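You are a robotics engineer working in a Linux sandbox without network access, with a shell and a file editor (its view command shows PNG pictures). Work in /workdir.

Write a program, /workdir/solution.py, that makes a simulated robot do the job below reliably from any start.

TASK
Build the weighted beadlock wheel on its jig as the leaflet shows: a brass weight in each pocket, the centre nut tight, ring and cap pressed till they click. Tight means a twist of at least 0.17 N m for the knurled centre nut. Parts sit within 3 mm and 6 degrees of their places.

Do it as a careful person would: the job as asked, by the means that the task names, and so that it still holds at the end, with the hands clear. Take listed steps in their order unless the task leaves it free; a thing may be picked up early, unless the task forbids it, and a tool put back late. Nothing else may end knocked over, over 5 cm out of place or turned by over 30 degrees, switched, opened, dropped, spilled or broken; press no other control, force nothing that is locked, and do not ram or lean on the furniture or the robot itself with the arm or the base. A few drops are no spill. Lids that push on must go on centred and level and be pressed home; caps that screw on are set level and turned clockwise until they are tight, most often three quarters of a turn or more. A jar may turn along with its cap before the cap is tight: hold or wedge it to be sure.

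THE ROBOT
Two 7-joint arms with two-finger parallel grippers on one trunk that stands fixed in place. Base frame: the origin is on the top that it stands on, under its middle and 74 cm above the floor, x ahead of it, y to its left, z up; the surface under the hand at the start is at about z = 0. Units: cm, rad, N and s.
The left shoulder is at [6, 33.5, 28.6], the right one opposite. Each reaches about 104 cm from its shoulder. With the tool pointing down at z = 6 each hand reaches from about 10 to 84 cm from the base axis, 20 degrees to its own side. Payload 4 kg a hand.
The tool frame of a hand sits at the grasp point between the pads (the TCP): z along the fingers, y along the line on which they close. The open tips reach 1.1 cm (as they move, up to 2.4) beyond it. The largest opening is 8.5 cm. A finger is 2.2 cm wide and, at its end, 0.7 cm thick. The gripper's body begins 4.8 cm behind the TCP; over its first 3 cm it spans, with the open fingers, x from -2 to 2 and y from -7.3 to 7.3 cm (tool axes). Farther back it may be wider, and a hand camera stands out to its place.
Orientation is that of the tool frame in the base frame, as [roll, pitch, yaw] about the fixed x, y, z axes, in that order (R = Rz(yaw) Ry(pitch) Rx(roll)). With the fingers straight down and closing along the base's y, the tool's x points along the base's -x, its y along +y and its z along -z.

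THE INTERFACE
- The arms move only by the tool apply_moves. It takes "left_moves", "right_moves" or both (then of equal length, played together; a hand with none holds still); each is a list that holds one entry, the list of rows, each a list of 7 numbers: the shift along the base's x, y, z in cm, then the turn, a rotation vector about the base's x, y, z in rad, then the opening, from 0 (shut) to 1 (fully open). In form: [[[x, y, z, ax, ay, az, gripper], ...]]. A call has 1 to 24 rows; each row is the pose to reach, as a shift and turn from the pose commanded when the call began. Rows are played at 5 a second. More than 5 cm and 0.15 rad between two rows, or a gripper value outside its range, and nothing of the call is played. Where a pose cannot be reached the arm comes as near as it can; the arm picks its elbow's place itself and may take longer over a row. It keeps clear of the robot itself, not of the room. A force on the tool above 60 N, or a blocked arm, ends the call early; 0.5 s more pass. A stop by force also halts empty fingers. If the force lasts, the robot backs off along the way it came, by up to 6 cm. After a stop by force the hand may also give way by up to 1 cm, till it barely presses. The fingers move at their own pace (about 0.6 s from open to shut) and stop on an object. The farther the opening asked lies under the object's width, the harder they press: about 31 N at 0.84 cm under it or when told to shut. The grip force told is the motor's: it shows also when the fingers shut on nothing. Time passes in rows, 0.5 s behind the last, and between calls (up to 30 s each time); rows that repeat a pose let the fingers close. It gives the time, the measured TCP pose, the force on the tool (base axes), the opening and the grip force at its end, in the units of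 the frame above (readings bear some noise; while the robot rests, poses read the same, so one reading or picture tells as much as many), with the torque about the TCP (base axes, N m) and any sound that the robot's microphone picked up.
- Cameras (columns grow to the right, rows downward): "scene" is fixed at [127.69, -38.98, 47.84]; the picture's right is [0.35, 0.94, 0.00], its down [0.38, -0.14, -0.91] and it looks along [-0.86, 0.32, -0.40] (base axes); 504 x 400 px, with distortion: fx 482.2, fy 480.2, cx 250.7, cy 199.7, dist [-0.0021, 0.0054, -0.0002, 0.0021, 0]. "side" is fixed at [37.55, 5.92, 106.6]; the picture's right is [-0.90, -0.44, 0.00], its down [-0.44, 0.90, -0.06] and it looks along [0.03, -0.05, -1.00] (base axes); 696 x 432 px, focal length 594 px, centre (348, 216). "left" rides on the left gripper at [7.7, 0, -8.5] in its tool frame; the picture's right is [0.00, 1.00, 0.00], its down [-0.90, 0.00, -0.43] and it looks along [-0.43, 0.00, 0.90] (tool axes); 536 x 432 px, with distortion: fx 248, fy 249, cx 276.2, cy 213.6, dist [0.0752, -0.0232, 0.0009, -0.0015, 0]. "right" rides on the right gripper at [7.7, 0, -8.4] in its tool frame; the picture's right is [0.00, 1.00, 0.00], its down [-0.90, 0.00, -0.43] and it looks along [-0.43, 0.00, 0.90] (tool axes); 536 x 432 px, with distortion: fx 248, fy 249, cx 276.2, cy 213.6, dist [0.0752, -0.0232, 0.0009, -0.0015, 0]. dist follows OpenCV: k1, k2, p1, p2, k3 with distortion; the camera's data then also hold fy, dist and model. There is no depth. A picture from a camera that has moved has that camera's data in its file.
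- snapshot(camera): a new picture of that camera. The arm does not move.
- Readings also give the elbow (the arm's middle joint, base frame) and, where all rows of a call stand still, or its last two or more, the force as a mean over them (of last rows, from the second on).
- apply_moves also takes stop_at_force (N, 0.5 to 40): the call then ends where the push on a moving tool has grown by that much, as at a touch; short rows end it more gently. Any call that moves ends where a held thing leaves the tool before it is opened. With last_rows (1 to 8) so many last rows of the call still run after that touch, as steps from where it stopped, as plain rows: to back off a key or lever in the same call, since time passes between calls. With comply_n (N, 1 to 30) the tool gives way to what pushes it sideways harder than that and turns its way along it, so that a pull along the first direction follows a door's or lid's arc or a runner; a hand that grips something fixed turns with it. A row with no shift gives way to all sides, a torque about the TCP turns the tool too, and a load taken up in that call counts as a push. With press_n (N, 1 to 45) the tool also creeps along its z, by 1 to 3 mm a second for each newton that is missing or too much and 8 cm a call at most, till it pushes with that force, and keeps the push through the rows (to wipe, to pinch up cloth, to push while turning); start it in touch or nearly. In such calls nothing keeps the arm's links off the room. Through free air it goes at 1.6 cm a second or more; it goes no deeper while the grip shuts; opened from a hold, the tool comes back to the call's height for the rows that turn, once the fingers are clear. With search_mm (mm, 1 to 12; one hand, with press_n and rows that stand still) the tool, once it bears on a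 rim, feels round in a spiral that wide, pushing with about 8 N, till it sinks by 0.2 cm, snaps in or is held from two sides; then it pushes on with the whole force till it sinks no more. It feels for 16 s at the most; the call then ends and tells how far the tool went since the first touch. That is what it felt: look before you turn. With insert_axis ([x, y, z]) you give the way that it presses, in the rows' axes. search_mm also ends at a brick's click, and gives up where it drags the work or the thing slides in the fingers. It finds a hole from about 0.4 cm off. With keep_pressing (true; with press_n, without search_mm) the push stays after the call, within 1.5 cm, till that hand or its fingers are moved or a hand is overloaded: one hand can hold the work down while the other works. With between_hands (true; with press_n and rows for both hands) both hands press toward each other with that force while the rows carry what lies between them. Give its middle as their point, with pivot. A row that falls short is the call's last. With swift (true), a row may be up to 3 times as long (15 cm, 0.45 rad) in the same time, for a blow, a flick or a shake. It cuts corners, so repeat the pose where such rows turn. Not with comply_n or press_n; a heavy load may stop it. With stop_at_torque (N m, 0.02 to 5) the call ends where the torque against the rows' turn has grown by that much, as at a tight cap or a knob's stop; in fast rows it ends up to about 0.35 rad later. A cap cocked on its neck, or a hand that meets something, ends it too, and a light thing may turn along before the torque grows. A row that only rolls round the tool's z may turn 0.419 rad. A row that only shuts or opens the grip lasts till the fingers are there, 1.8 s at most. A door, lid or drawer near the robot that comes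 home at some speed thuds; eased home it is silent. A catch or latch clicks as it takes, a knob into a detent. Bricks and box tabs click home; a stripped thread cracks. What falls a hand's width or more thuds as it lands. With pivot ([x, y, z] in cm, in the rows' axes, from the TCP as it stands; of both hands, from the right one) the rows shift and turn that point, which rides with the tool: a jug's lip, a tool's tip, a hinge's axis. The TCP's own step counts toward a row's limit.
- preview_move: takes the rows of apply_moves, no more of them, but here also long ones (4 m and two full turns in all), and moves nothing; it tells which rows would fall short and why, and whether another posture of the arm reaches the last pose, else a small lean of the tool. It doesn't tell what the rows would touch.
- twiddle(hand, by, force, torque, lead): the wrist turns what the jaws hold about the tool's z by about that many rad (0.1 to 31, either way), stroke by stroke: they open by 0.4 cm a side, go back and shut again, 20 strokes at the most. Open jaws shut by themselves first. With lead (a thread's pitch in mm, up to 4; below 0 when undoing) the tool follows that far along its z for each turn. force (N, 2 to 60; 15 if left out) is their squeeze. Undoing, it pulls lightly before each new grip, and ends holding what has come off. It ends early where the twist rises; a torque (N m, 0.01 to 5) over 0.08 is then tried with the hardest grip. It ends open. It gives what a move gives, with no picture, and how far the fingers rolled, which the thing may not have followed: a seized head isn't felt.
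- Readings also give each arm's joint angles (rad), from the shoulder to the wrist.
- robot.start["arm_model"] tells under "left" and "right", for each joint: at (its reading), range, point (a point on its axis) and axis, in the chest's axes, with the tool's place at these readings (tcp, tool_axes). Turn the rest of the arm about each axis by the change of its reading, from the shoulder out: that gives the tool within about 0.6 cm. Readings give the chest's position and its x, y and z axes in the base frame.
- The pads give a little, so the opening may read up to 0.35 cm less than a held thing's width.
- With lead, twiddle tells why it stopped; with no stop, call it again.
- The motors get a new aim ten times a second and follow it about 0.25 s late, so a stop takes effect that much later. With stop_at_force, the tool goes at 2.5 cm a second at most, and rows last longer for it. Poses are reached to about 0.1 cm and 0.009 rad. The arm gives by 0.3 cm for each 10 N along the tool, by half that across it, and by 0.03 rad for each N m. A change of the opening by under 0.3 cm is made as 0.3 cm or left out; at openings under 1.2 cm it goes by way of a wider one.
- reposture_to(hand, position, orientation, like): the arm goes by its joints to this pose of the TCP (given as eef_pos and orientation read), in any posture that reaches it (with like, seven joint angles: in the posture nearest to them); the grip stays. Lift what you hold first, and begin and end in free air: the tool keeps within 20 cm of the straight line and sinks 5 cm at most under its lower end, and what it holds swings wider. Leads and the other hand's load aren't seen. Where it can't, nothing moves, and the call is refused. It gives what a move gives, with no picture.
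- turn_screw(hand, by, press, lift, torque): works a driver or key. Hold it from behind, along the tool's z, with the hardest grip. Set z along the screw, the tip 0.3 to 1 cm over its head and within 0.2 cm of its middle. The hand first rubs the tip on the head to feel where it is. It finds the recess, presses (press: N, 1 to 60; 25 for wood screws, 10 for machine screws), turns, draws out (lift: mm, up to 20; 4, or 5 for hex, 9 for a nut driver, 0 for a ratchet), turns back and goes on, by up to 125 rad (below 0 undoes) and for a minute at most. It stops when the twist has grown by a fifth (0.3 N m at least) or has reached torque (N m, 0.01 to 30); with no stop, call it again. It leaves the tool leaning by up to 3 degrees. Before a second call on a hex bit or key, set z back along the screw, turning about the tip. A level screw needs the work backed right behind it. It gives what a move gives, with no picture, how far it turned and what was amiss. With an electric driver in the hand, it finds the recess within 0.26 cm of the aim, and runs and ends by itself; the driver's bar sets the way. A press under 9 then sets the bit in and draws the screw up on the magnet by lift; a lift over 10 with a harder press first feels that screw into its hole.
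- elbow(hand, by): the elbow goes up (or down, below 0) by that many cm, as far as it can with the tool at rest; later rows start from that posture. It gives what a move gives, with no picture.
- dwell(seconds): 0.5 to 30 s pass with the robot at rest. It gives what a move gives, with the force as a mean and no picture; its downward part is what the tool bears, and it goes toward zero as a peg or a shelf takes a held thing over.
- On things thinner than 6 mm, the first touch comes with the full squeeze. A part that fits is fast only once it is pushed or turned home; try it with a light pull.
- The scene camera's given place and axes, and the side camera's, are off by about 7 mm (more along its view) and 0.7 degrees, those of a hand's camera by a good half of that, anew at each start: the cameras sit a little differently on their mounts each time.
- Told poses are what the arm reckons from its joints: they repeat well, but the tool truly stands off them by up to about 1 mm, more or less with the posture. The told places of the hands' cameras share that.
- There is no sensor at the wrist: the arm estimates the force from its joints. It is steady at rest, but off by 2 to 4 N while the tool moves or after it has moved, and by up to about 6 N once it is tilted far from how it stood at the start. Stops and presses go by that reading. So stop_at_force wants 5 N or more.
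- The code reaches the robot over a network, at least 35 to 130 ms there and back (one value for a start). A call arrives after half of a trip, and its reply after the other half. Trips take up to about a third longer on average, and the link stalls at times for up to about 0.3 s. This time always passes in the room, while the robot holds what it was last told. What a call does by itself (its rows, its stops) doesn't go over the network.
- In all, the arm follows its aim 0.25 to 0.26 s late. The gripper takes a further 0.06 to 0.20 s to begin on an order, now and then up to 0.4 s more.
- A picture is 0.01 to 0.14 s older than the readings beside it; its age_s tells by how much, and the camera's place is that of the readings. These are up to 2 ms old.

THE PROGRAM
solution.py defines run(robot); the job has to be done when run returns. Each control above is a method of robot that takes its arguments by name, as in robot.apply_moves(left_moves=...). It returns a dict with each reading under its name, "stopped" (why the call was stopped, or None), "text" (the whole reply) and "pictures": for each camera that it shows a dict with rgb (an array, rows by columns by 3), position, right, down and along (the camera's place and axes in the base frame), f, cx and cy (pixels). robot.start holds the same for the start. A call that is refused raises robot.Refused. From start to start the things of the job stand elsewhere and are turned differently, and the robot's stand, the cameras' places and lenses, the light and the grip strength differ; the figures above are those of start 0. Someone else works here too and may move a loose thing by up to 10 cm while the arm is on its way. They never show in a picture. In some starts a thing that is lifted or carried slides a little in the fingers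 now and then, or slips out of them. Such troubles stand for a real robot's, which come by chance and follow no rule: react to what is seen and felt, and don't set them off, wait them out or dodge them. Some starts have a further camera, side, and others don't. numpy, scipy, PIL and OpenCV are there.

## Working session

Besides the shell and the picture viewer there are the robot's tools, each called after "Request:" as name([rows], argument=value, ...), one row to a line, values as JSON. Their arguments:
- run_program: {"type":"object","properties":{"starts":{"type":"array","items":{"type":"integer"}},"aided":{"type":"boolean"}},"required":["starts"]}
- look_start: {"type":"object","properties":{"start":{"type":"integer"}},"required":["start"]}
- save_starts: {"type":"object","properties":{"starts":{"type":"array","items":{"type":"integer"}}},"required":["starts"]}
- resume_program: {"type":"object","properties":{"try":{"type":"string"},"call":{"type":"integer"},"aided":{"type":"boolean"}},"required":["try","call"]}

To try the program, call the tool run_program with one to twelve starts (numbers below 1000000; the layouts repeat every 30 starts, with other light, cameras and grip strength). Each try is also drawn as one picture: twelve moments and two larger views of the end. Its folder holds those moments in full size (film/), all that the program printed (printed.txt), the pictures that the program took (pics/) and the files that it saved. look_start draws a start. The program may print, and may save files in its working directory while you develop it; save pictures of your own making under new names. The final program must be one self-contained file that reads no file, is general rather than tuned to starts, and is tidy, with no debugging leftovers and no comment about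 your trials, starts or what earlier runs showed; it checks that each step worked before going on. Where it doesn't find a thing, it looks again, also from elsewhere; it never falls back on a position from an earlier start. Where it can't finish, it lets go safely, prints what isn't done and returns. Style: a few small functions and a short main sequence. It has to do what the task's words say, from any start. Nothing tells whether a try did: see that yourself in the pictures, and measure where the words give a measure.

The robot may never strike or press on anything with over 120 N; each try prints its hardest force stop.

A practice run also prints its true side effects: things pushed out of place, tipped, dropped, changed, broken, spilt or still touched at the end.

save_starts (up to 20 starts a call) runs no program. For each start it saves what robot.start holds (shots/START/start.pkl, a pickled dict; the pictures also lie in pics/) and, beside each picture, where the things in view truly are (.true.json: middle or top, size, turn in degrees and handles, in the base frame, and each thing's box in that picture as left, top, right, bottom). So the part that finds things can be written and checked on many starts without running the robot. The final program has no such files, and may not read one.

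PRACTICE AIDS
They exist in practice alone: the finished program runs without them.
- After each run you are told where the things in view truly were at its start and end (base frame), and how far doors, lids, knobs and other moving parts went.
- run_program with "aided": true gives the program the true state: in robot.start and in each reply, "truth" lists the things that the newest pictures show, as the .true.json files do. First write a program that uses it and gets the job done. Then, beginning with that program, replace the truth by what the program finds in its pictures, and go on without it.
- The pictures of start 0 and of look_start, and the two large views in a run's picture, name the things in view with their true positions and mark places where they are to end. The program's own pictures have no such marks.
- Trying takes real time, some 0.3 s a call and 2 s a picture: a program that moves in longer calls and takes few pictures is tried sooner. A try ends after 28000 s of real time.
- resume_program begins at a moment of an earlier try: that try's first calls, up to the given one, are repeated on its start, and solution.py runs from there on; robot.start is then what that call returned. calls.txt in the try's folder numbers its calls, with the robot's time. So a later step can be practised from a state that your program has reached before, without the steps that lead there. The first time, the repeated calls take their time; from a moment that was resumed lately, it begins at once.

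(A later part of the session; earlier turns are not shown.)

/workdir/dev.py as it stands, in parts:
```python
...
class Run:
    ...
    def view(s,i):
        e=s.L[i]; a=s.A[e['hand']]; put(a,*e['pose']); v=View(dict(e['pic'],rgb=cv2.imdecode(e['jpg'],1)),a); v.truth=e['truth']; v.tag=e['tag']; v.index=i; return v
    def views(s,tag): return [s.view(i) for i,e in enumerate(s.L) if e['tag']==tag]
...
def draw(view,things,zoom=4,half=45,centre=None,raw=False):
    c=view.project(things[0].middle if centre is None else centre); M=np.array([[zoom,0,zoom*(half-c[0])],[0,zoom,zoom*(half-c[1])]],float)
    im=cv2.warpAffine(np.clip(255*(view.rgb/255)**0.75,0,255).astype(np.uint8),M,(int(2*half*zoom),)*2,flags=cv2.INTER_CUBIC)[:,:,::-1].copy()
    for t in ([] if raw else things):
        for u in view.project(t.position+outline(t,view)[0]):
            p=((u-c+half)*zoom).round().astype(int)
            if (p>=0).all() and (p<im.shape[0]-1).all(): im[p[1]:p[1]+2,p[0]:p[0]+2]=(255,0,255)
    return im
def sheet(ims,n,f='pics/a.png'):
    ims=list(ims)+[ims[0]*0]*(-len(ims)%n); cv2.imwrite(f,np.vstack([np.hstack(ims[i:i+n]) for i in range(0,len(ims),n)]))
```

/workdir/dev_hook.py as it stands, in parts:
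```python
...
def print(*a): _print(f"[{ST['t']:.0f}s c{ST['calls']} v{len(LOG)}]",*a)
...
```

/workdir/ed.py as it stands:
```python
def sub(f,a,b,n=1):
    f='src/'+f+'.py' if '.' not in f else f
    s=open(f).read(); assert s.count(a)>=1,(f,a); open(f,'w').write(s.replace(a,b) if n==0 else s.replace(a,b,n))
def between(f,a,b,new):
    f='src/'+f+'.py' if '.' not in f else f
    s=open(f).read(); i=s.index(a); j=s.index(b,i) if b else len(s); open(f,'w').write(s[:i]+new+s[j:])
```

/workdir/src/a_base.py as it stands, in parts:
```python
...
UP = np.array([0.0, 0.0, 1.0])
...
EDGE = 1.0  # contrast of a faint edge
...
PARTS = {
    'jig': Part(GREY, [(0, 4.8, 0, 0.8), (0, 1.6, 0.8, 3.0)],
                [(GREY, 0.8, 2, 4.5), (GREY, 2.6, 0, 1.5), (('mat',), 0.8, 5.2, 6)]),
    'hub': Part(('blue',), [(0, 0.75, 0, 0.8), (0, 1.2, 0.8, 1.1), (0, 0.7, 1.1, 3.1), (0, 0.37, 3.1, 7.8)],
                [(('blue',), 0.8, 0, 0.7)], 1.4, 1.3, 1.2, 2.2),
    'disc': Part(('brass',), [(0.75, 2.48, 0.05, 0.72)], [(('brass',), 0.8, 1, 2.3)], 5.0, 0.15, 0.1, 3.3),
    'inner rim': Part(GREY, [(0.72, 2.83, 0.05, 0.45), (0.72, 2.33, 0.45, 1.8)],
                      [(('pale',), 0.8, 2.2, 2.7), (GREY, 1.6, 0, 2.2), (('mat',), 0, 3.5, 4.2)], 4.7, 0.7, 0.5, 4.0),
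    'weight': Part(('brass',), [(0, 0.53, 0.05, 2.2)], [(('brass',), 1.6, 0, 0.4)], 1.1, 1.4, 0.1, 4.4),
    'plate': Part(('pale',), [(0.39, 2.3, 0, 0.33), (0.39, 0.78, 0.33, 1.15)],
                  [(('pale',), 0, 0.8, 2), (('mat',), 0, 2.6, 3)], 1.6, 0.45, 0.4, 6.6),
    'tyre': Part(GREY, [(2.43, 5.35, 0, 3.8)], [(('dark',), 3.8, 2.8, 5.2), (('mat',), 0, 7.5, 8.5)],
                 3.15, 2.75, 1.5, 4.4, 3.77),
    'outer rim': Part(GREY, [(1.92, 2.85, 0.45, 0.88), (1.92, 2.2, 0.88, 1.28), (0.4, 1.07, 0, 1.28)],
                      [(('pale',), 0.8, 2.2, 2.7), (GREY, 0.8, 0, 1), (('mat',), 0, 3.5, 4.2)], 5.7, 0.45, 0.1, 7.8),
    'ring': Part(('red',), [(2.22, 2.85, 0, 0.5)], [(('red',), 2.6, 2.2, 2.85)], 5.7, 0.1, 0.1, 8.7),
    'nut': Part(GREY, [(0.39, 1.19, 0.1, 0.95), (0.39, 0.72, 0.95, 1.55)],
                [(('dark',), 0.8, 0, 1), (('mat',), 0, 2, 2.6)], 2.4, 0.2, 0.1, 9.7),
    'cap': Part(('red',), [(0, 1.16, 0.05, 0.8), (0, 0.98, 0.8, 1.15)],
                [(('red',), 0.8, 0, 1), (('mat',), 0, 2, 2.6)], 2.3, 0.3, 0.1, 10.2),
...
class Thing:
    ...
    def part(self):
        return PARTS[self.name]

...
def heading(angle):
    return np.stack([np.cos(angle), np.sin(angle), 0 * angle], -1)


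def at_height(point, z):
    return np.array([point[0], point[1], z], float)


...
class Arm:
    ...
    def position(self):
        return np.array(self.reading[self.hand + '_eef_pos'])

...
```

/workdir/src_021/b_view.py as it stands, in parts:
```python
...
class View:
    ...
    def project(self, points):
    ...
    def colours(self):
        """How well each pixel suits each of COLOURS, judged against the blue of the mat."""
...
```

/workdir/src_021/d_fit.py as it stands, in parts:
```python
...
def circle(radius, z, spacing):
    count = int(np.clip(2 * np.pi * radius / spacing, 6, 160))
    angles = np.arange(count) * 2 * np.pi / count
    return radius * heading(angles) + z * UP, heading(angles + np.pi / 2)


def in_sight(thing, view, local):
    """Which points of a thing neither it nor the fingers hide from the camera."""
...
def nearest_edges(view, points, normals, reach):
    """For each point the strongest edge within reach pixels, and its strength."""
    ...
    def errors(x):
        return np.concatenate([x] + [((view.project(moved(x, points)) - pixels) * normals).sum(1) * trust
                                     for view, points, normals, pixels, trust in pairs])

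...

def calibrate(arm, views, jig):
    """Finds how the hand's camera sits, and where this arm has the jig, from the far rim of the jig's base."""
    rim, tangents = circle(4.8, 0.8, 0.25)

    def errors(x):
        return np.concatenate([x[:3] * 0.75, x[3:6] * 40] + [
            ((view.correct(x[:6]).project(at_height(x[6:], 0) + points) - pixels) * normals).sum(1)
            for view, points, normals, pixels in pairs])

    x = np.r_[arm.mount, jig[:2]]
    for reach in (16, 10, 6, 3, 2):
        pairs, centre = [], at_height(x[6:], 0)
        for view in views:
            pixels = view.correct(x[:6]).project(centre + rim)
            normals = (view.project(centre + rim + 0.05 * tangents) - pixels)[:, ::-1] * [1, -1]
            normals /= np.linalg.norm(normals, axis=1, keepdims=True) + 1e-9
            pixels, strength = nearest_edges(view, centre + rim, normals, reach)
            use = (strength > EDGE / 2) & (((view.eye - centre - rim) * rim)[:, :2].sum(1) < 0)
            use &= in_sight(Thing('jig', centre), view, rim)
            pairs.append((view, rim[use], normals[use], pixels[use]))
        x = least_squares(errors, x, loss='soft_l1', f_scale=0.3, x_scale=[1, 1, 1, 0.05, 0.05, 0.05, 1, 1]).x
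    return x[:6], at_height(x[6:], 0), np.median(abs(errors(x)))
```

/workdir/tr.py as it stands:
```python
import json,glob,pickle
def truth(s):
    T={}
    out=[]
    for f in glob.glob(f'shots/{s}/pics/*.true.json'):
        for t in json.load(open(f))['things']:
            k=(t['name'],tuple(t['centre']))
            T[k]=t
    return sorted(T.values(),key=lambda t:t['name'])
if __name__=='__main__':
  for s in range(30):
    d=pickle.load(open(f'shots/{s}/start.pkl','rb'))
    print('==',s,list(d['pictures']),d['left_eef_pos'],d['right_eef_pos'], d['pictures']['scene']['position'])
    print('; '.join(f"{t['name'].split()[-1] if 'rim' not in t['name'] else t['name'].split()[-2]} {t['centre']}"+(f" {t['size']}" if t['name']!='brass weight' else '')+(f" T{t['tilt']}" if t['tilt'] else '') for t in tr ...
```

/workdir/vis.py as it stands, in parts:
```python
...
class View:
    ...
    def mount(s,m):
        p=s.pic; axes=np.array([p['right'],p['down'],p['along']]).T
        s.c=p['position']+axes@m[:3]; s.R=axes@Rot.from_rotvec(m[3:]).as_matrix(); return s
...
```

View /workdir/pics/a.png

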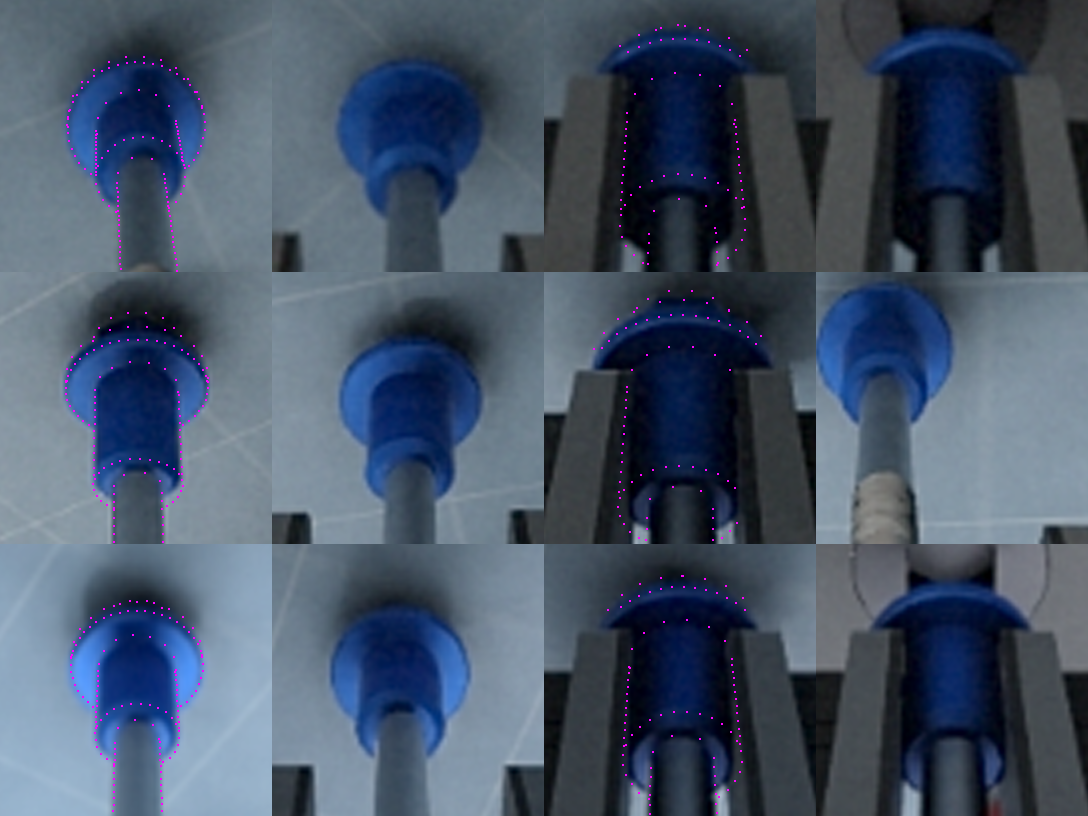

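```bash
cd /workdir && cat > t_bundle.py <<'E'
exec(open('dev.py').read())
def instances(name,runs):
    for d in runs:
        R=Run(d); L=R.L
        for i,e in enumerate(L):
            if e['tag']==f'hover {name}' and i+1<len(L) and L[i+1]['tag']==f'inhand {name}' and L[i-1]['tag'].startswith('close'):
                V=[R.view(j) for j in (i-2,i-1,i,i+1)]; ld=L[i+1]['load']; p,ax,_=V[3].hand
                t=Thing(name,p+ax@ld[1])
                if abs((ax@ld[2])[2])>.99 and V[0].arm is V[3].arm: yield t,V
def desc(thing,view):
    eye=view.eye-thing.position; D=[]
    for k,(a,b,z0,z1) in enumerate(thing.part.profile):
        for ri,zi,sp in ((1,3,.15),(1,2,.3))+(((0,3,.15),) if a>0 else ()):
            r=thing.part.profile[k][ri]; n=int(np.clip(2*np.pi*r/sp,6,160))
            D+=[(4*k+ri,4*k+zi,0,an,0) for an in np.arange(n)*2*np.pi/n]
        if np.hypot(*eye[:2])>2*b:
            for turn in np.array([-1,1])*np.arccos(b/np.hypot(*eye[:2])):
                D+=[(4*k+1,-1,z,np.arctan2(eye[1],eye[0])+turn,1) for z in np.arange(z0+.15,z1-.1,.15)]
    return np.array(D)
def pts(D,P):
    P=np.r_[P,0]; return P[D[:,0].astype(int)][:,None]*heading(D[:,3])+(P[D[:,1].astype(int)]+D[:,2])[:,None]*UP
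runs=[f'runs/022_start{s}' for s in (9,12,13,14,15,10)]
for name in sys.argv[1:]:
    I=list(islice(instances(name,runs),14)); P0=np.ravel(PARTS[name].profile).astype(float); n=len(P0)
    x=np.r_[P0,np.ravel([[*t.position[:2],0] for t,V in I])]
    for reach in (2.5,2,1.5,1.2):
        PARTS[name].profile=[tuple(r) for r in (x[:n]*(P0>0)).reshape(-1,4)]; pairs=[]
        for i,(t,V) in enumerate(I):
            for j,v in enumerate(V):
                o=np.r_[x[n+3*i:n+3*i+2],t.position[2]]+(j==3)*x[n+3*i+2]*v.hand[1][:,1]; th=Thing(name,o); D=desc(th,v); D=D[in_sight(th,v,pts(D,x[:n]))]; p=o+pts(D,x[:n])
                tg=np.where(D[:,4:5]>0,UP,heading(D[:,3]+np.pi/2)); al=v.project(p+.05*tg)-v.project(p); nr=al[:,::-1]*[1,-1]/np.linalg.norm(al,axis=1,keepdims=True)
                px,st=nearest_edges(v,p,nr,reach); pairs.append((i,j,v,D,nr,px,st/(st+EDGE)))
        def err(x): return np.concatenate([(x[:n]-P0)*8]+[((v.project(np.r_[x[n+3*i:n+3*i+2],I[i][0].position[2]]+(j==3)*x[n+3*i+2]*v.hand[1][:,1]+pts(D,x[:n]))-px)*nr).sum(1)*w for i,j,v,D,nr,px,w in pairs])
        x=least_squares(err,x,loss='soft_l1',f_scale=.2,max_nfev=25).x
    D=np.vstack([p[3] for p in pairs]); W=np.concatenate([p[6] for p in pairs])
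    print(name,len(I),[tuple(np.round(r,2).tolist()) for r in x[:n].reshape(-1,4)],'med',round(np.median(abs(err(x))),2))
    print('   edges',' '.join(f"r{int(a)}z{int(b)}:{m.sum()}@{W[m].mean():.2f}" for a,b in sorted(set(map(tuple,D[:,:2]))) for m in [(D[:,0]==a)&(D[:,1]==b)]))
    print('   xshift',np.array([(np.r_[x[n+3*i:n+3*i+2],0]-t.position*[1,1,0])@V[3].hand[1][:,0] for i,(t,V) in enumerate(I)]))
E
(timeout 550 python3 -u t_bundle.py hub disc "inner rim" weight plate > /tmp/a.txt 2>&1 &  timeout 550 python3 -u t_bundle.py tyre "outer rim" ring nut cap > /tmp/b.txt 2>&1; wait); cat /tmp/a.txt /tmp/b.txt | cut -c1-330
```

```text
hub 9 [(0.0, 0.63, 0.02, 0.8), (-0.0, 1.2, 1.15, 1.18), (-0.0, 0.67, 1.28, 3.04), (0.0, 0.36, 3.19, 7.9)] med 0.1
   edges r1z-1:48@0.03 r1z2:40@0.31 r5z6:592@0.54 r5z7:1172@0.53 r9z-1:704@0.47 r9z10:265@0.29 r9z11:800@0.42 r13z-1:2160@0.55 r13z14:155@0.33 r13z15:540@0.25
   xshift [0.09 0.1  0.08 0.08 0.08 0.09 0.06 0.1  0.16]
disc 6 [(0.77, 2.46, 0.28, 0.88)] med 0.15
   edges r0z3:744@0.64 r1z-1:144@0.64 r1z2:521@0.42 r1z3:2448@0.64
   xshift [0.13 0.07 0.08 0.08 0.11 0.1 ]
inner rim 6 [(0.65, 2.82, 0.53, 0.53), (0.7, 2.32, 0.61, 1.94)] med 0.08
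   edges r0z3:242@0.32 r1z2:880@0.52 r1z3:1772@0.52 r4z7:696@0.51 r5z-1:384@0.45 r5z6:502@0.34 r5z7:2304@0.40
   xshift [0.09 0.06 0.1  0.11 0.1  0.09]
weight 14 [(0.0, 0.52, 0.23, 2.22)] med 0.09
   edges r1z-1:1262@0.48 r1z2:310@0.54 r1z3:1156@0.40
   xshift [ 0.02  0.19  0.03  0.05  0.04  0.    0.03  0.02 -0.01  0.02 -0.04  0.01  0.01  0.  ]
plate 5 [(0.37, 2.28, 0.47, 0.47), (0.38, 0.77, 0.43, 1.29)] med 0.12
   edges r0z3:104@0.30 r1z-1:80@0.68 r1z2:843@0.72 r1z3:1703@0.72 r4z7:300@0.68 r5z-1:190@0.29 r5z6:172@0.32 r5z7:634@0.41
   xshift [0.07 0.09 0.07 0.09 0.06]
tyre 3 [(2.4, 5.33, 0.2, 3.91)] med 0.04
   edges r0z3:1035@0.37 r1z2:347@0.51 r1z3:1630@0.39
   xshift [0.07 0.06 0.06]
outer rim 3 [(2.02, 2.87, 0.59, 0.97), (1.92, 2.13, 0.88, 1.38), (0.39, 1.07, 0.08, 1.39)] med 0.05
   edges r0z3:60@0.04 r1z-1:24@0.58 r1z2:311@0.37 r1z3:1418@0.53 r4z7:960@0.56 r5z-1:48@0.15 r5z7:1068@0.20 r8z11:192@0.71 r9z-1:192@0.27 r9z10:109@0.11 r9z11:528@0.47
   xshift [0.07 0.08 0.05]
ring 4 [(2.22, 2.82, 0.56, 0.67)] med 0.1
   edges r0z3:1472@0.47 r1z-1:96@0.55 r1z2:437@0.44 r1z3:1878@0.50
   xshift [0.07 0.1  0.04 0.09]
nut 3 [(0.44, 1.14, 0.25, 1.27), (0.4, 0.74, 1.21, 1.71)] med 0.06
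   edges r0z3:79@0.05 r1z-1:138@0.37 r1z2:141@0.40 r1z3:544@0.46 r4z7:192@0.67 r5z-1:48@0.16 r5z6:96@0.37 r5z7:360@0.33
   xshift [0.14 0.08 0.22]
cap 2 [(0.0, 1.13, 0.26, 1.08), (0.0, 0.97, 1.4, 1.4)] med 0.11
   edges r1z-1:60@0.70 r1z2:94@0.59 r1z3:371@0.62 r5z6:160@0.48 r5z7:320@0.49
   xshift [0.15 0.14]
```

```bash
cd /workdir && cat > t_cal2.py <<'E'
exec(open('dev.py').read())
import inspect
src=open('src/d_fit.py').read(); src=src[src.index('def calibrate'):]
exec(src.replace("at_height(x[6:], 0) + points)","at_height(x[6:], 0) + points*[x[8],x[8],1])").replace("np.r_[arm.mount, jig[:2]]","np.r_[arm.mount, jig[:2],1]").replace("0.05, 1, 1]","0.05, 1, 1,.1]").replace("return x[:6], at_height(x[6:], 0), np.median(abs(errors(x)))","return x"))
out=[]
for d in [f'runs/022_start{s}' for s in (9,12,13,14,15,10)]+[f'runs/021_start{s}' for s in (31,35,38)]:
    R=Run(d); V=R.views('cal')
    for h,a in R.A.items():
        m=a.mount.copy(); x=calibrate(a,[v for v in V if v.arm is a],a.jig); out.append(np.r_[m[:3],x[:3]-m[:3],(x[3:6]-m[3:])*57,x[8]*4.8])
out=np.array(out); print(out[:,-1]); print(out.mean(0)); print(out.std(0))
E
timeout 500 python3 t_cal2.py
```

```text
[4.82 4.81 4.82 4.82 4.83 4.82 4.82 4.83 4.82 4.81 4.83 4.81 4.81 4.82 4.82 4.82 4.81 4.82]
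[ 0.07  0.17  0.05 -0.   -0.05 -0.07 -0.16  0.   -0.    4.82]
[0.22 0.26 0.37 0.   0.03 0.03 0.08 0.01 0.01 0.01]
```

```bash
cd /workdir && python3 - <<'E'
from ed import *
sub('d_fit','rim, tangents = circle(4.8, 0.8, 0.25)','rim, tangents = circle(4.82, 0.6, 0.25)')
sub('d_fit',"in_sight(Thing('jig', centre), view, rim)","in_sight(Thing('jig', centre), view, rim + 0.2 * UP)")
E
cat > t_recal.py <<'E'
exec(open('dev.py').read())
for d in sys.argv[1:]:
    R=Run(d); V=R.views('cal')
    for h,a in R.A.items():
        m,j,e=calibrate(a,[v for v in V if v.arm is a],a.jig); print(h[0],(j-a.jig)[:2],round(e,2),end=' '); R.D['mount'][h]=m; R.D['jig'][h]=j
    pickle.dump(R.D,open(d+'/views.pkl','wb')); print()
E
python3 t_recal.py runs/022_start{9,10,12,13,14,15}
(timeout 450 python3 -u t_bundle.py hub disc "inner rim" weight plate > /tmp/a.txt 2>&1 &  timeout 450 python3 -u t_bundle.py tyre "outer rim" ring nut cap > /tmp/b.txt 2>&1; wait); cat /tmp/a.txt /tmp/b.txt | grep -v edges| cut -c1-330; python3 -c "
from tr import truth
print({t['name']:(t['size'],t['foot_top_z']) for t in truth(2)})"
```

```text
l [ 0. -0.] 0.14 r [0. 0.] 0.17 
l [0. 0.] 0.13 r [0. 0.] 0.15 
l [ 0. -0.] 0.14 r [0. 0.] 0.16 
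l [ 0. -0.] 0.2 r [0. 0.] 0.17 
l [ 0. -0.] 0.15 r [ 0. -0.] 0.18 
l [ 0. -0.] 0.16 r [0. 0.] 0.22 
hub 9 [(0.0, 0.74, 0.01, 0.8), (0.0, 1.2, 0.89, 1.01), (0.0, 0.66, 1.05, 3.17), (0.0, 0.36, 3.1, 7.87)] med 0.07
   xshift [0.09 0.1  0.08 0.08 0.08 0.08 0.06 0.1  0.17]
disc 6 [(0.77, 2.47, 0.6, 0.69)] med 0.15
   xshift [0.14 0.07 0.09 0.09 0.11 0.1 ]
inner rim 6 [(0.57, 2.81, 0.2, 0.53), (0.7, 2.24, 0.45, 1.85)] med 0.08
   xshift [0.09 0.05 0.1  0.05 0.1  0.08]
weight 14 [(0.0, 0.52, 0.02, 2.03)] med 0.08
   xshift [ 0.01  0.19  0.03  0.05  0.04  0.    0.03  0.02 -0.07  0.02 -0.05  0.01  0.01  0.  ]
plate 5 [(0.37, 2.3, 0.28, 0.28), (0.38, 0.77, 0.25, 1.1)] med 0.12
   xshift [0.07 0.09 0.06 0.09 0.05]
tyre 3 [(2.41, 5.35, 0.03, 3.72)] med 0.04
   xshift [0.08 0.06 0.05]
outer rim 3 [(1.97, 2.87, 0.45, 0.84), (1.92, 2.13, 0.88, 1.22), (0.39, 1.08, -0.05, 1.24)] med 0.04
   xshift [0.07 0.08 0.06]
ring 4 [(2.23, 2.83, 0.38, 0.49)] med 0.11
   xshift [0.07 0.1  0.02 0.09]
nut 3 [(0.43, 1.14, 0.08, 1.09), (0.4, 0.74, 1.05, 1.53)] med 0.05
   xshift [0.15 0.09 0.19]
cap 2 [(0.0, 1.13, 0.06, 0.87), (0.0, 0.97, 1.19, 1.19)] med 0.12
   xshift [0.14 0.14]
{'beadlock ring': ([5.7, 5.7, 0.5], [2.2, 2.7]), 'brass disc': ([5.0, 5.0, 0.7], [0.0, 0.7]), 'brass weight': ([1.1, 1.1, 2.2], [0.0, 2.2]), 'hex hub': ([2.4, 2.4, 7.8], [0.0, 7.8]), 'hub cap': ([2.3, 2.3, 1.1], [0.0, 1.1]), 'inner rim': ([5.7, 5.7, 1.8], [0.0, 1.8]), 'knurled centre nut': ([2.4, 2.4, 1.5], [0.0, 1.5]), 'leaflet': ([42.0, 19.3, 26.5], [0.0, 26.5]), 'retaining plate': ([4.6, 4.6, 1.1], [0.0, 1.1]), 'spoked outer rim': ([5.7, 5.7, 1.2], [0.0, 1.3]), 'trail tyre': ([10.8, 10.8, 3.8], [0.0, 3.8])}
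```

```bash
cd /workdir && python3 - <<'E'
from ed import *
sub('a_base',"[(0, 0.75, 0, 0.8), (0, 1.2, 0.8, 1.1), (0, 0.7, 1.1, 3.1), (0, 0.37, 3.1, 7.8)]","[(0, 0.75, 0, 0.85), (0, 1.2, 0.85, 1.0), (0, 0.67, 1.0, 3.1), (0, 0.36, 3.1, 7.8)]")
sub('a_base',"[(0.75, 2.48, 0.05, 0.72)]","[(0.77, 2.47, 0.05, 0.69)]")
sub('a_base',"[(0.72, 2.83, 0.05, 0.45), (0.72, 2.33, 0.45, 1.8)]","[(0.7, 2.82, 0.1, 0.36), (0.7, 2.32, 0.36, 1.76)]")
sub('a_base',"[(0, 0.53, 0.05, 2.2)]","[(0, 0.52, 0.03, 2.04), (0, 0.4, 2.04, 2.2)]")
sub('a_base',"[(0.39, 2.3, 0, 0.33), (0.39, 0.78, 0.33, 1.15)]","[(0.38, 2.3, 0.05, 0.28), (0.38, 0.77, 0.28, 1.1)]")
sub('a_base',"[(2.43, 5.35, 0, 3.8)]","[(2.41, 5.35, 0.03, 3.73)]")
sub('a_base',"[(1.92, 2.85, 0.45, 0.88), (1.92, 2.2, 0.88, 1.28), (0.4, 1.07, 0, 1.28)]","[(1.92, 2.87, 0.45, 0.82), (1.92, 2.13, 0.82, 1.22), (0.39, 1.08, 0, 1.22)]")
sub('a_base',"[(2.22, 2.85, 0, 0.5)]","[(2.22, 2.83, 0.05, 0.49)]")
sub('a_base',"[(0.39, 1.19, 0.1, 0.95), (0.39, 0.72, 0.95, 1.55)]","[(0.4, 1.14, 0.07, 1.08), (0.4, 0.74, 1.08, 1.53)]")
sub('a_base',"[(0, 1.16, 0.05, 0.8), (0, 0.98, 0.8, 1.15)]","[(0, 1.13, 0.06, 0.88), (0, 0.97, 0.88, 1.2)]")
E
timeout 300 python3 -u t_bundle.py weight | cut -c1-250
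python3 - <<'E'
import re
for s in (9,12,13,14,15,10):
    L=[l for l in open(f'/workdir/runs/022_start{s}/log.txt')]; out=[]
    for i,l in enumerate(L):
        if '  picked' in l and 'sight' in L[i-1]:
            n=next((m for m in L[i+1:i+3] if 'sight' in m),None)
            if n:
                f=lambda l:re.search(r'v(\d+)\].*sight (\S+) q(\S+) (err\[.*\]|notruth)(.*) o',l).groups()
                a,b=f(L[i-1]),f(n); e=lambda x:[float(v) for v in x[3][4:-1].split()] if x[3]!='notruth' else [0,0,0]
                if abs(float(a[1])-float(b[1]))>0.1 or max(abs(x) for x in e(b))>0.17 or b[4]: out.append(f"{l.split('load ')[1].split('[')[0]} v{b[0]} {a[1]}->{b[1]} q{a[2]}->{b[2]} {e(b)}{b[4]}")
    print(s,' | '.join(out))
E
```

```text
weight 14 [(0.0, 0.53, 0.04, 2.02), (0.0, 0.45, 2.17, 2.17)] med 0.08
   edges r1z-1:1272@0.48 r1z2:310@0.54 r1z3:1155@0.40 r5z6:504@0.47 r5z7:1008@0.47
   xshift [-0.    0.18  0.03  0.05  0.03 -0.    0.03  0.01 -0.01  0.02 -0.03  0.02  0.01  0.01]
9 disc v60 0.03->-0.09 q0.75->0.66 [-0.06, 0.03, -0.03] | weight v71 0.00->0.06 q0.36->0.37 [-0.18, -0.04, -0.02] T1 | weight v77 0.00->-0.09 q0.27->0.26 [-0.08, 0.1, 0.01] T1 | weight v89 -0.09->-0.30 q0.30->0.39 [0.03, 0.03, -0.05] | weight v100 0.00->-0.03 q0.32->0.21 [-0.07, -0.01, -0.07] T1 | weight v106 -0.06->-0.09 q0.34->0.43 [0.03, 0.03, -0.01] T1 | plate v112 -0.09->-0.12 q0.25->0.21 [-0.1, -0.05, 0.02] T1 | outer rim v140 -0.12->-0.09 q0.49->0.59 [-0.02, -0.04, 0.02] T1 | ring v145 -0.09->-0.03 q0.37->0.47 [-0.05, -0.0, -0.06] T2
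12 hub v46 -0.21->-0.06 q0.12->0.12 [-0.07, -0.12, -0.02] | hub v51 0.90->-0.18 q0.10->0.11 [-0.05, -0.04, 0.02] | hub v56 0.90->-0.18 q0.10->0.11 [-0.07, -0.03, 0.05] | weight v77 0.00->-0.21 q0.18->0.30 [-0.12, -0.05, -0.02] T1 | weight v95 0.00->-0.03 q0.31->0.33 [-0.0, 0.02, -0.03] T1 | weight v101 0.00->-0.18 q0.23->0.19 [0.08, -0.0, 0.04] | weight v107 -0.03->-0.30 q0.31->0.43 [0.03, 0.08, -0.07] T1 | weight v112 0.12->-0.09 q0.33->0.41 [-0.05, 0.15, -0.02] T1 | tyre v123 0.03->-0.09 q0.37->0.45 [-0.09, 0.0, -0.03] | outer rim v132 -0.06->0.03 q0.52->0.58 [-0.08, 0.2, 0.05] T1 | cap v147 -0.03->-0.03 q0.36->0.39 [-0.12, -0.04, 0.02] T1
13 hub v39 -0.30->-0.18 q0.18->0.18 [-0.08, -0.06, -0.0] | disc v44 -0.06->-0.15 q0.57->0.60 [-0.07, 0.01, 0.01] T1 | weight v63 -0.03->-0.03 q0.32->0.44 [-0.1, 0.04, -0.04] T1
14 disc v42 -0.18->-0.12 q0.63->0.51 [-0.03, -0.04, -0.0] T1 | weight v53 0.03->-0.15 q0.29->0.25 [-0.15, 0.06, 0.06] T1 | weight v59 0.00->0.24 q0.43->0.32 [-0.13, -0.25, -0.07] T2 | weight v71 0.09->-0.09 q0.28->0.29 [0.13, 0.08, -0.02] | weight v77 0.03->-0.03 q0.23->0.19 [0.03, -0.02, 0.02] T1 | weight v83 0.03->-0.18 q0.32->0.36 [0.07, 0.09, 0.03] T1 | outer rim v103 -0.12->-0.09 q0.27->0.61 [-0.08, 0.07, -0.06] T1 | ring v108 -0.24->-0.24 q0.40->0.50 [0.06, 0.12, -0.08] T2 | nut v117 0.00->-0.03 q0.46->0.51 [-0.09, 0.25, -0.04]
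15 weight v57 -0.06->-0.18 q0.39->0.35 [-0.06, -0.0, 0.08] T1 | weight v69 0.06->0.12 q0.34->0.33 [-0.03, -0.06, -0.01] T2 | weight v75 -0.06->-0.12 q0.43->0.35 [0.22, -0.02, -0.03] | weight v87 0.06->-0.06 q0.32->0.39 [-0.06, 0.03, 0.04] T1 | plate v93 -0.12->-0.09 q0.21->0.29 [-0.04, -0.09, 0.02] T1 | outer rim v103 -0.03->0.03 q0.45->0.48 [-0.14, -0.07, -0.03] T1 | ring v108 -0.06->0.06 q0.58->0.55 [-0.17, -0.18, -0.07] T1 | cap v121 -0.06->-0.18 q0.40->0.44 [-0.0, -0.07, -0.05] T1
10 
```

```bash
cd /workdir && sed -n '/== weight/,$p' runs/022_start13/log.txt | grep -v inspect | sed "s/stopped in row/row/; s/(right hand)//; s/(left hand)//; s/{'press_n': 10, 'search_mm': 3}/SEARCH/" | cut -c1-215 | head -48
```

```text
[292s c159 v52] == weight
[309s c172 v56]   sight 0.03 q0.36 err[-0.12 -0.05 -0.  ] o1.08
[310s c173 v56]   picked right rel0.0 tilt0 off0 gap1.1 o1.08 load weight[-0.05  0.    3.79] ax[-0. -0. -1.] q0.00
[313s c175 v57]   sight 0.03 q0.37 err[-0.14  0.1  -0.04] o1.08
[318s c179 v57]     ~  r  [32.1, -10.53, 9.56] F [0.1, 1.3, -1.7] ['row 9 : F'] 
[319s c180 v57]     ~  r  [32.14, -10.5, 9.56] F [1.2, 2.2, -0.3] ['row 3 : F'] 
[324s c181 v57]     ~  r SEARCH [32.06, -10.41, 8.23] F [-0.8, 0.4, 0.3] ['the right tool went since the first touch: [-0.11, 0.1, -1.31]', 'row 8 : it sank and bears again, or is held from two sides'] 
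[326s c182 v57]   lower True [-0.01  0.12 -0.12]
[330s c186 v58]   pockets phase -41.5 empty 6 true [54.0]
[330s c186 v58] Trying again: a weight did not stay in its pocket.
[330s c186 v58] == weight
[345s c199 v62]   sight -0.03 q0.32 err[ 0.02 -0.02  0.  ] o1.08
[347s c200 v62]   picked right rel0.1 tilt0 off0 gap1.1 o1.08 load weight[-0.04  0.    3.88] ax[-0.  0. -1.] q0.00
[351s c202 v63]   sight -0.03 q0.44 err[-0.1   0.04 -0.04] T1 o1.08
[354s c205 v63]     ~  r  [32.13, -10.76, 12.53] F [0.1, 0.6, 5.2] ['stops so far: 1, the hardest at 68 N', 'row 1 : the force on the tool passed its limit at 68 N (the readings are from after the stop)'] 
[355s c206 v63]     ~  r  [32.19, -10.79, 12.53] F [0.5, 0.0, 1.3] ['stops so far: 1, the hardest at 68 N', 'row 3 : F'] 
[372s c207 v63]     ~  r SEARCH [31.91, -10.63, 12.46] F [0.2, -0.4, 9.1] ['the right tool went since the first touch: [-0.26, 0.08, -0.05]', 'stops so far: 1, the hardest at 68 N'] 
[373s c208 v63]     ~  r  [31.93, -10.7, 12.39] F [-0.8, 2.0, -2.0] ['stops so far: 1, the hardest at 68 N', 'row 3 : F'] 
[392s c209 v63]     ~  r SEARCH [31.91, -10.9, 10.39] F [0.9, 2.4, 5.7] ['the right tool went since the first touch: [0.04, -0.15, -0.1]', 'stops so far: 1, the hardest at 68 N'] 
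[393s c210 v63]     ~  r  [31.93, -10.99, 10.38] F [0.0, 0.3, 2.7] ['stops so far: 1, the hardest at 68 N', 'row 3 : F'] 
[410s c211 v63]     ~  r SEARCH [31.82, -10.89, 10.36] F [2.2, -1.1, 6.7] ['the right tool went since the first touch: [-0.09, 0.12, -0.03]', 'stops so far: 1, the hardest at 68 N'] 
[410s c211 v63]   lower False [0.13 0.2  1.13]
[410s c211 v63] Trying again: a weight did not go into its pocket.
[411s c212 v63]     ~  r  [31.64, -10.98, 14.58] F [0.2, 2.1, -1.5] ['stops so far: 1, the hardest at 68 N'] 
[415s c213 v63]     ~  r  [40.07, -11.86, 8.84] F [0.6, 1.7, -0.4] ['stops so far: 1, the hardest at 68 N'] 
[415s c214 v63]     ~  r  [40.08, -12.02, 4.99] F [-0.1, 0.7, 0.2] ['stops so far: 1, the hardest at 68 N'] 
[418s c215 v63]     ~  r  [40.0, -12.02, 3.84] F [-0.1, 0.4, 0.7] ['stops so far: 1, the hardest at 68 N', 'row 12 : F'] 
[420s c216 v63]     ~  r  [40.01, -12.02, 3.83] F [0.2, 0.6, 0.1] ['stops so far: 1, the hardest at 68 N'] 
[421s c217 v63]     ~  r  [40.06, -11.97, 9.87] F [1.0, 2.1, 0.2] ['stops so far: 1, the hardest at 68 N'] 
[421s c217 v63]   put down weight[ 40. -12.   0.] q0.00
[421s c217 v63] == weight
[424s c218 v63]     ~  r  [39.14, -11.4, 8.94] F [-0.3, 1.9, -1.6] ['stops so far: 1, the hardest at 68 N'] 
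[428s c220 v64]     ~  r  [40.25, -12.97, 9.01] F [1.0, 0.7, -0.9] ['stops so far: 1, the hardest at 68 N'] 
[431s c222 v65]     ~  r  [39.89, -12.07, 7.8] F [0.9, 0.7, 0.7] ['stops so far: 1, the hardest at 68 N'] 
[432s c224 v66]     ~  r  [39.76, -12.22, 5.82] F [1.0, 1.9, -0.1] ['stops so far: 1, the hardest at 68 N'] 
[434s c225 v66]     ~  r  [39.88, -12.12, 3.81] F [-0.2, 0.9, -1.3] ['stops so far: 1, the hardest at 68 N'] 
[435s c226 v66]     ~  r  [39.82, -12.12, 3.8] F [0.6, 0.4, -1.4] ['stops so far: 1, the hardest at 68 N'] 
[436s c227 v66]     ~  r  [39.83, -12.12, 3.83] F [0.9, 0.8, -0.7] ['stops so far: 1, the hardest at 68 N'] 
[436s c228 v67]   sight 0.09 q0.32 err[-0.2  -0.14 -0.  ] T1 o1.08
[437s c229 v67]     ~  r  [39.78, -12.14, 10.36] F [-1.0, 0.2, -1.4] ['stops so far: 1, the hardest at 68 N'] 
[437s c229 v67]   picked right rel0.0 tilt0 off0 gap1.1 o1.08 load weight[-0.02  0.    3.83] ax[-0.  0. -1.] q0.00
[441s c230 v67]     ~  r  [31.72, -11.07, 11.42] F [0.3, 0.6, 0.1] ['stops so far: 1, the hardest at 68 N'] 
[441s c231 v68]   sight -0.03 q0.35 err[-0.11  0.14 -0.01] T1 o1.08
[442s c232 v68]     ~  r  [31.74, -11.06, 11.39] F [-0.5, 0.2, -0.3] ['stops so far: 1, the hardest at 68 N'] 
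[442s c233 v68]     ~  r  [31.75, -11.05, 11.4] F [-0.5, 0.2, -0.4] ['stops so far: 1, the hardest at 68 N'] 
[443s c234 v68]     ~  r  [31.6, -11.0, 11.49] F [1.2, 1.9, 0.1] ['stops so far: 1, the hardest at 68 N'] 
[446s c235 v68]     ~  r  [31.74, -11.11, 9.62] F [-0.1, 0.6, 0.1] ['stops so far: 1, the hardest at 68 N', 'row 10 : F'] 
[447s c236 v68]     ~  r  [31.73, -11.1, 9.62] F [-0.3, 0.3, -0.4] ['stops so far: 1, the hardest at 68 N', 'row 3 : F'] 
```

```bash
cd /workdir && grep pockets runs/022_start13/log.txt | cut -c1-70 | tr '\n' ';'; echo; sed -n '/== nut/,$p' runs/022_start14/log.txt | head -16 | cut -c1-260; sed -n '/== nut/,$p' runs/022_start15/log.txt | cut -c1-250 | head -32; python3 - <<'E'
exec(open('dev.py').read())
ims=[]
R=Run('runs/022_start13')
P=[i for i,e in enumerate(R.L) if e['tag']=='pockets']
for i in P[:4]:
    v=R.view(i); ims.append(draw(v,[],zoom=2,half=68,centre=at_height(v.arm.jig,5.8),raw=True))
R=Run('runs/022_start10')
for i in (64,65):
    v=R.view(i); t=Thing('weight',np.array([38.88,-19.45,0])); ims.append(draw(v,[t],zoom=4,half=34,raw=True))
    b=v.colours['brass']; v.rgb=np.dstack([b,v.colours['wood'],v.colours['pale']])*255; ims.append(draw(v,[t],zoom=4,half=34))
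sheet(ims,4)
E
```

```text
[292s c159 v52]   pockets phase -18.0 empty 6 true [42.0];[330s c186 v58]   pockets phase -41.5 empty 6 true [54.0];[470s c242 v69]   pockets phase -66.0 empty 4 true [54.0];[498s c266 v75]   pockets phase -64.5 empty 3 true [54.0];[533s c291 v81]   pockets phase -65.5 empty 2 true [54.0];[745s c374 v96]   pockets phase -83.0 empty 2 true [37.0];[775s c397 v102]   pockets phase -86.0 empty 1 true [33.0];
[731s c421 v108] == nut
[741s c426 v110]   inspect nut[ 22.   -42.75] -> nut[ 21.77 -42.69   0.  ] q0.47 err[-0.13  0.01 -0.03]
[748s c433 v112]   sight 0.00 q0.35 err[-0.16  0.12 -0.02] T1 o2.36
[750s c434 v112]   picked right rel0.0 tilt0.35 off0 gap1.1 o2.36 load nut[0.67 0.   2.64] ax[-0.35 -0.   -0.94] q0.00
[756s c437 v112]     ~  r  [26.31, -27.91, 2.72] F [-1.2, -0.7, 1.1] ['stopped in row 9 (right hand): F'] 
[758s c439 v112]   put down nut[ 26. -28.   0.] q0.00
[764s c443 v114]   inspect nut[ 26. -28.] -> nut[ 26.08 -27.92   0.  ] q0.46 err[-0.12  0.08 -0.03]
[786s c452 v116]   sight 0.00 q0.46 err[-0.11  0.29 -0.03] o2.36
[788s c453 v116]   picked left rel0.0 tilt0 off0 gap1.1 o2.36 load nut[0.   0.   2.57] ax[ 0. -0. -1.] q0.00
[790s c455 v117]   sight -0.03 q0.51 err[-0.09  0.25 -0.04] o2.36
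[793s c457 v117]     ~  l  [30.54, -10.02, 12.54] F [-0.4, -1.5, 1.6] ['stopped in row 5 (left hand): F'] 
[795s c458 v117]     ~  l  [30.54, -9.99, 12.54] F [-0.7, -1.8, 1.3] ['stopped in row 2 (left hand): F'] 
[812s c459 v117]     ~  l {'press_n': 10, 'search_mm': 3} [30.59, -10.23, 12.45] F [0.9, 1.0, 7.0] ['the left tool went since the first touch: [0.01, -0.18, -0.11]'] 
[813s c460 v117]   lower True [ 0.12 -0.3   0.07]
[835s c461 v117]     ~ twiddle l {'by': 12.5, 'lead': 1.25, 'force': 15, 'torque': 0.25} [30.37, -9.91, 12.06] F [0.2, -0.4, 0.4] ['heard: thud, thud', 'fingers rolled: 3.491', 'strokes: 2', 'stopped: the grip shut on nothing'] 
[881s c463 v117]     ~ twiddle l {'by': 12.5, 'lead': 1.25, 'force': 15, 'torque': 0.25} [30.45, -10.02, 12.39] F [0.1, -1.3, -0.5] ['fingers rolled: 4.974', 'strokes: 4', 'stopped: the grip shut on nothing'] 
[724s c419 v108] == nut
[729s c423 v110]   inspect nut[ 22.5  -23.25] -> nut[ 22.37 -23.38   0.  ] q0.49 err[-0.13 -0.08 -0.03]
[750s c434 v112]   sight -0.12 q0.55 err[-0.04  0.24 -0.03] o2.3
[752s c435 v112]   picked left rel0.0 tilt0 off0 gap1.1 o2.3 load nut[-0.05  0.    2.6 ] ax[-0.  0. -1.] q0.00
[754s c437 v113]   sight -0.12 q0.59 err[-0.07  0.16 -0.07] o2.3
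[758s c441 v113]     ~  l  [30.66, -10.01, 12.55] F [0.2, -0.9, 0.8] ['stopped in row 5 (left hand): F'] 
[776s c443 v113]     ~  l {'press_n': 10, 'search_mm': 3} [30.53, -9.85, 12.56] F [1.4, -2.0, 7.5] ['the left tool went since the first touch: [-0.08, 0.17, 0.01]'] 
[777s c444 v113]     ~  l  [30.55, -9.92, 12.51] F [1.5, -1.4, -1.4] ['stopped in row 2 (left hand): F'] 
[794s c445 v113]     ~  l {'press_n': 10, 'search_mm': 3} [30.76, -10.09, 12.12] F [-2.0, -0.1, 8.0] ['the left tool went since the first touch: [0.2, -0.12, -0.17]'] 
[795s c446 v113]   lower True [ 0.21 -0.17 -0.18]
[843s c447 v113]     ~ twiddle l {'by': 12.5, 'lead': 1.25, 'force': 15, 'torque': 0.25} [30.61, -10.01, 11.83] F [0.6, -0.8, -0.7] ['fingers rolled: 12.497', 'strokes: 5'] 
[901s c449 v113]     ~ twiddle l {'by': 12.5, 'lead': 1.25, 'force': 15, 'torque': 0.25} [30.55, -10.04, 11.73] F [0.6, -0.7, 0.9] ['fingers rolled: 12.497', 'strokes: 5'] 
[958s c451 v113]     ~ twiddle l {'by': 12.5, 'lead': 1.25, 'force': 15, 'torque': 0.25} [30.57, -9.92, 11.55] F [0.8, -0.3, 1.5] ['fingers rolled: 12.497', 'strokes: 5'] 
[973s c453 v113]     ~ twiddle l {'by': 12.5, 'lead': 1.25, 'force': 15, 'torque': 0.25} [30.52, -9.91, 11.54] F [0.5, -2.0, -0.3] ['fingers rolled: 0.489', 'strokes: 2', 'stopped: the twist at the wrist rose to the torque asked for'] 
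[987s c455 v113]     ~ twiddle l {'by': 12.5, 'lead': 1.25, 'force': 15, 'torque': 0.29} [30.57, -9.99, 11.53] F [0.8, -2.2, 1.2] ['fingers rolled: 0.349', 'strokes: 2', 'stopped: the twist at the wrist rose to the torque asked for'] 
[989s c457 v113] == cap
[1001s c462 v115]   inspect cap[24.75 -4.03] -> cap[24.84 -4.02  0.8 ] q0.53 err[ 0.04 -0.02  0.78]
[1022s c473 v116] Trying again: the fingers missed the cap.
[1022s c473 v116] == cap
[1039s c480 v118]   inspect cap[24.84 -4.02] -> cap[24.92 -3.81  0.  ] q0.40 err[ 0.12  0.19 -0.03]
[1058s c491 v120]   sight -0.06 q0.40 err[ 0.02 -0.08 -0.03] T1 o2.26
[1059s c492 v120]   picked right rel1.3 tilt0 off0 gap1.1 o2.26 load cap[0.01 0.   2.67] ax[-0.01  0.   -1.  ] q0.00
[1063s c494 v121]   sight -0.18 q0.44 err[-0.   -0.07 -0.05] T1 o2.26
[1066s c496 v121]     ~  r  [30.42, -10.05, 12.86] F [-2.3, -0.1, 1.8] ['stopped in row 10 (right hand): F'] 
[1069s c497 v121]     ~  r {'press_n': 16} [30.47, -10.03, 12.75] F [-1.7, -2.0, 15.6] ['heard: snap'] 
[1071s c499 v121] The wheel is built.
[1076s c500 v121] wall 1881 cpu 26
```

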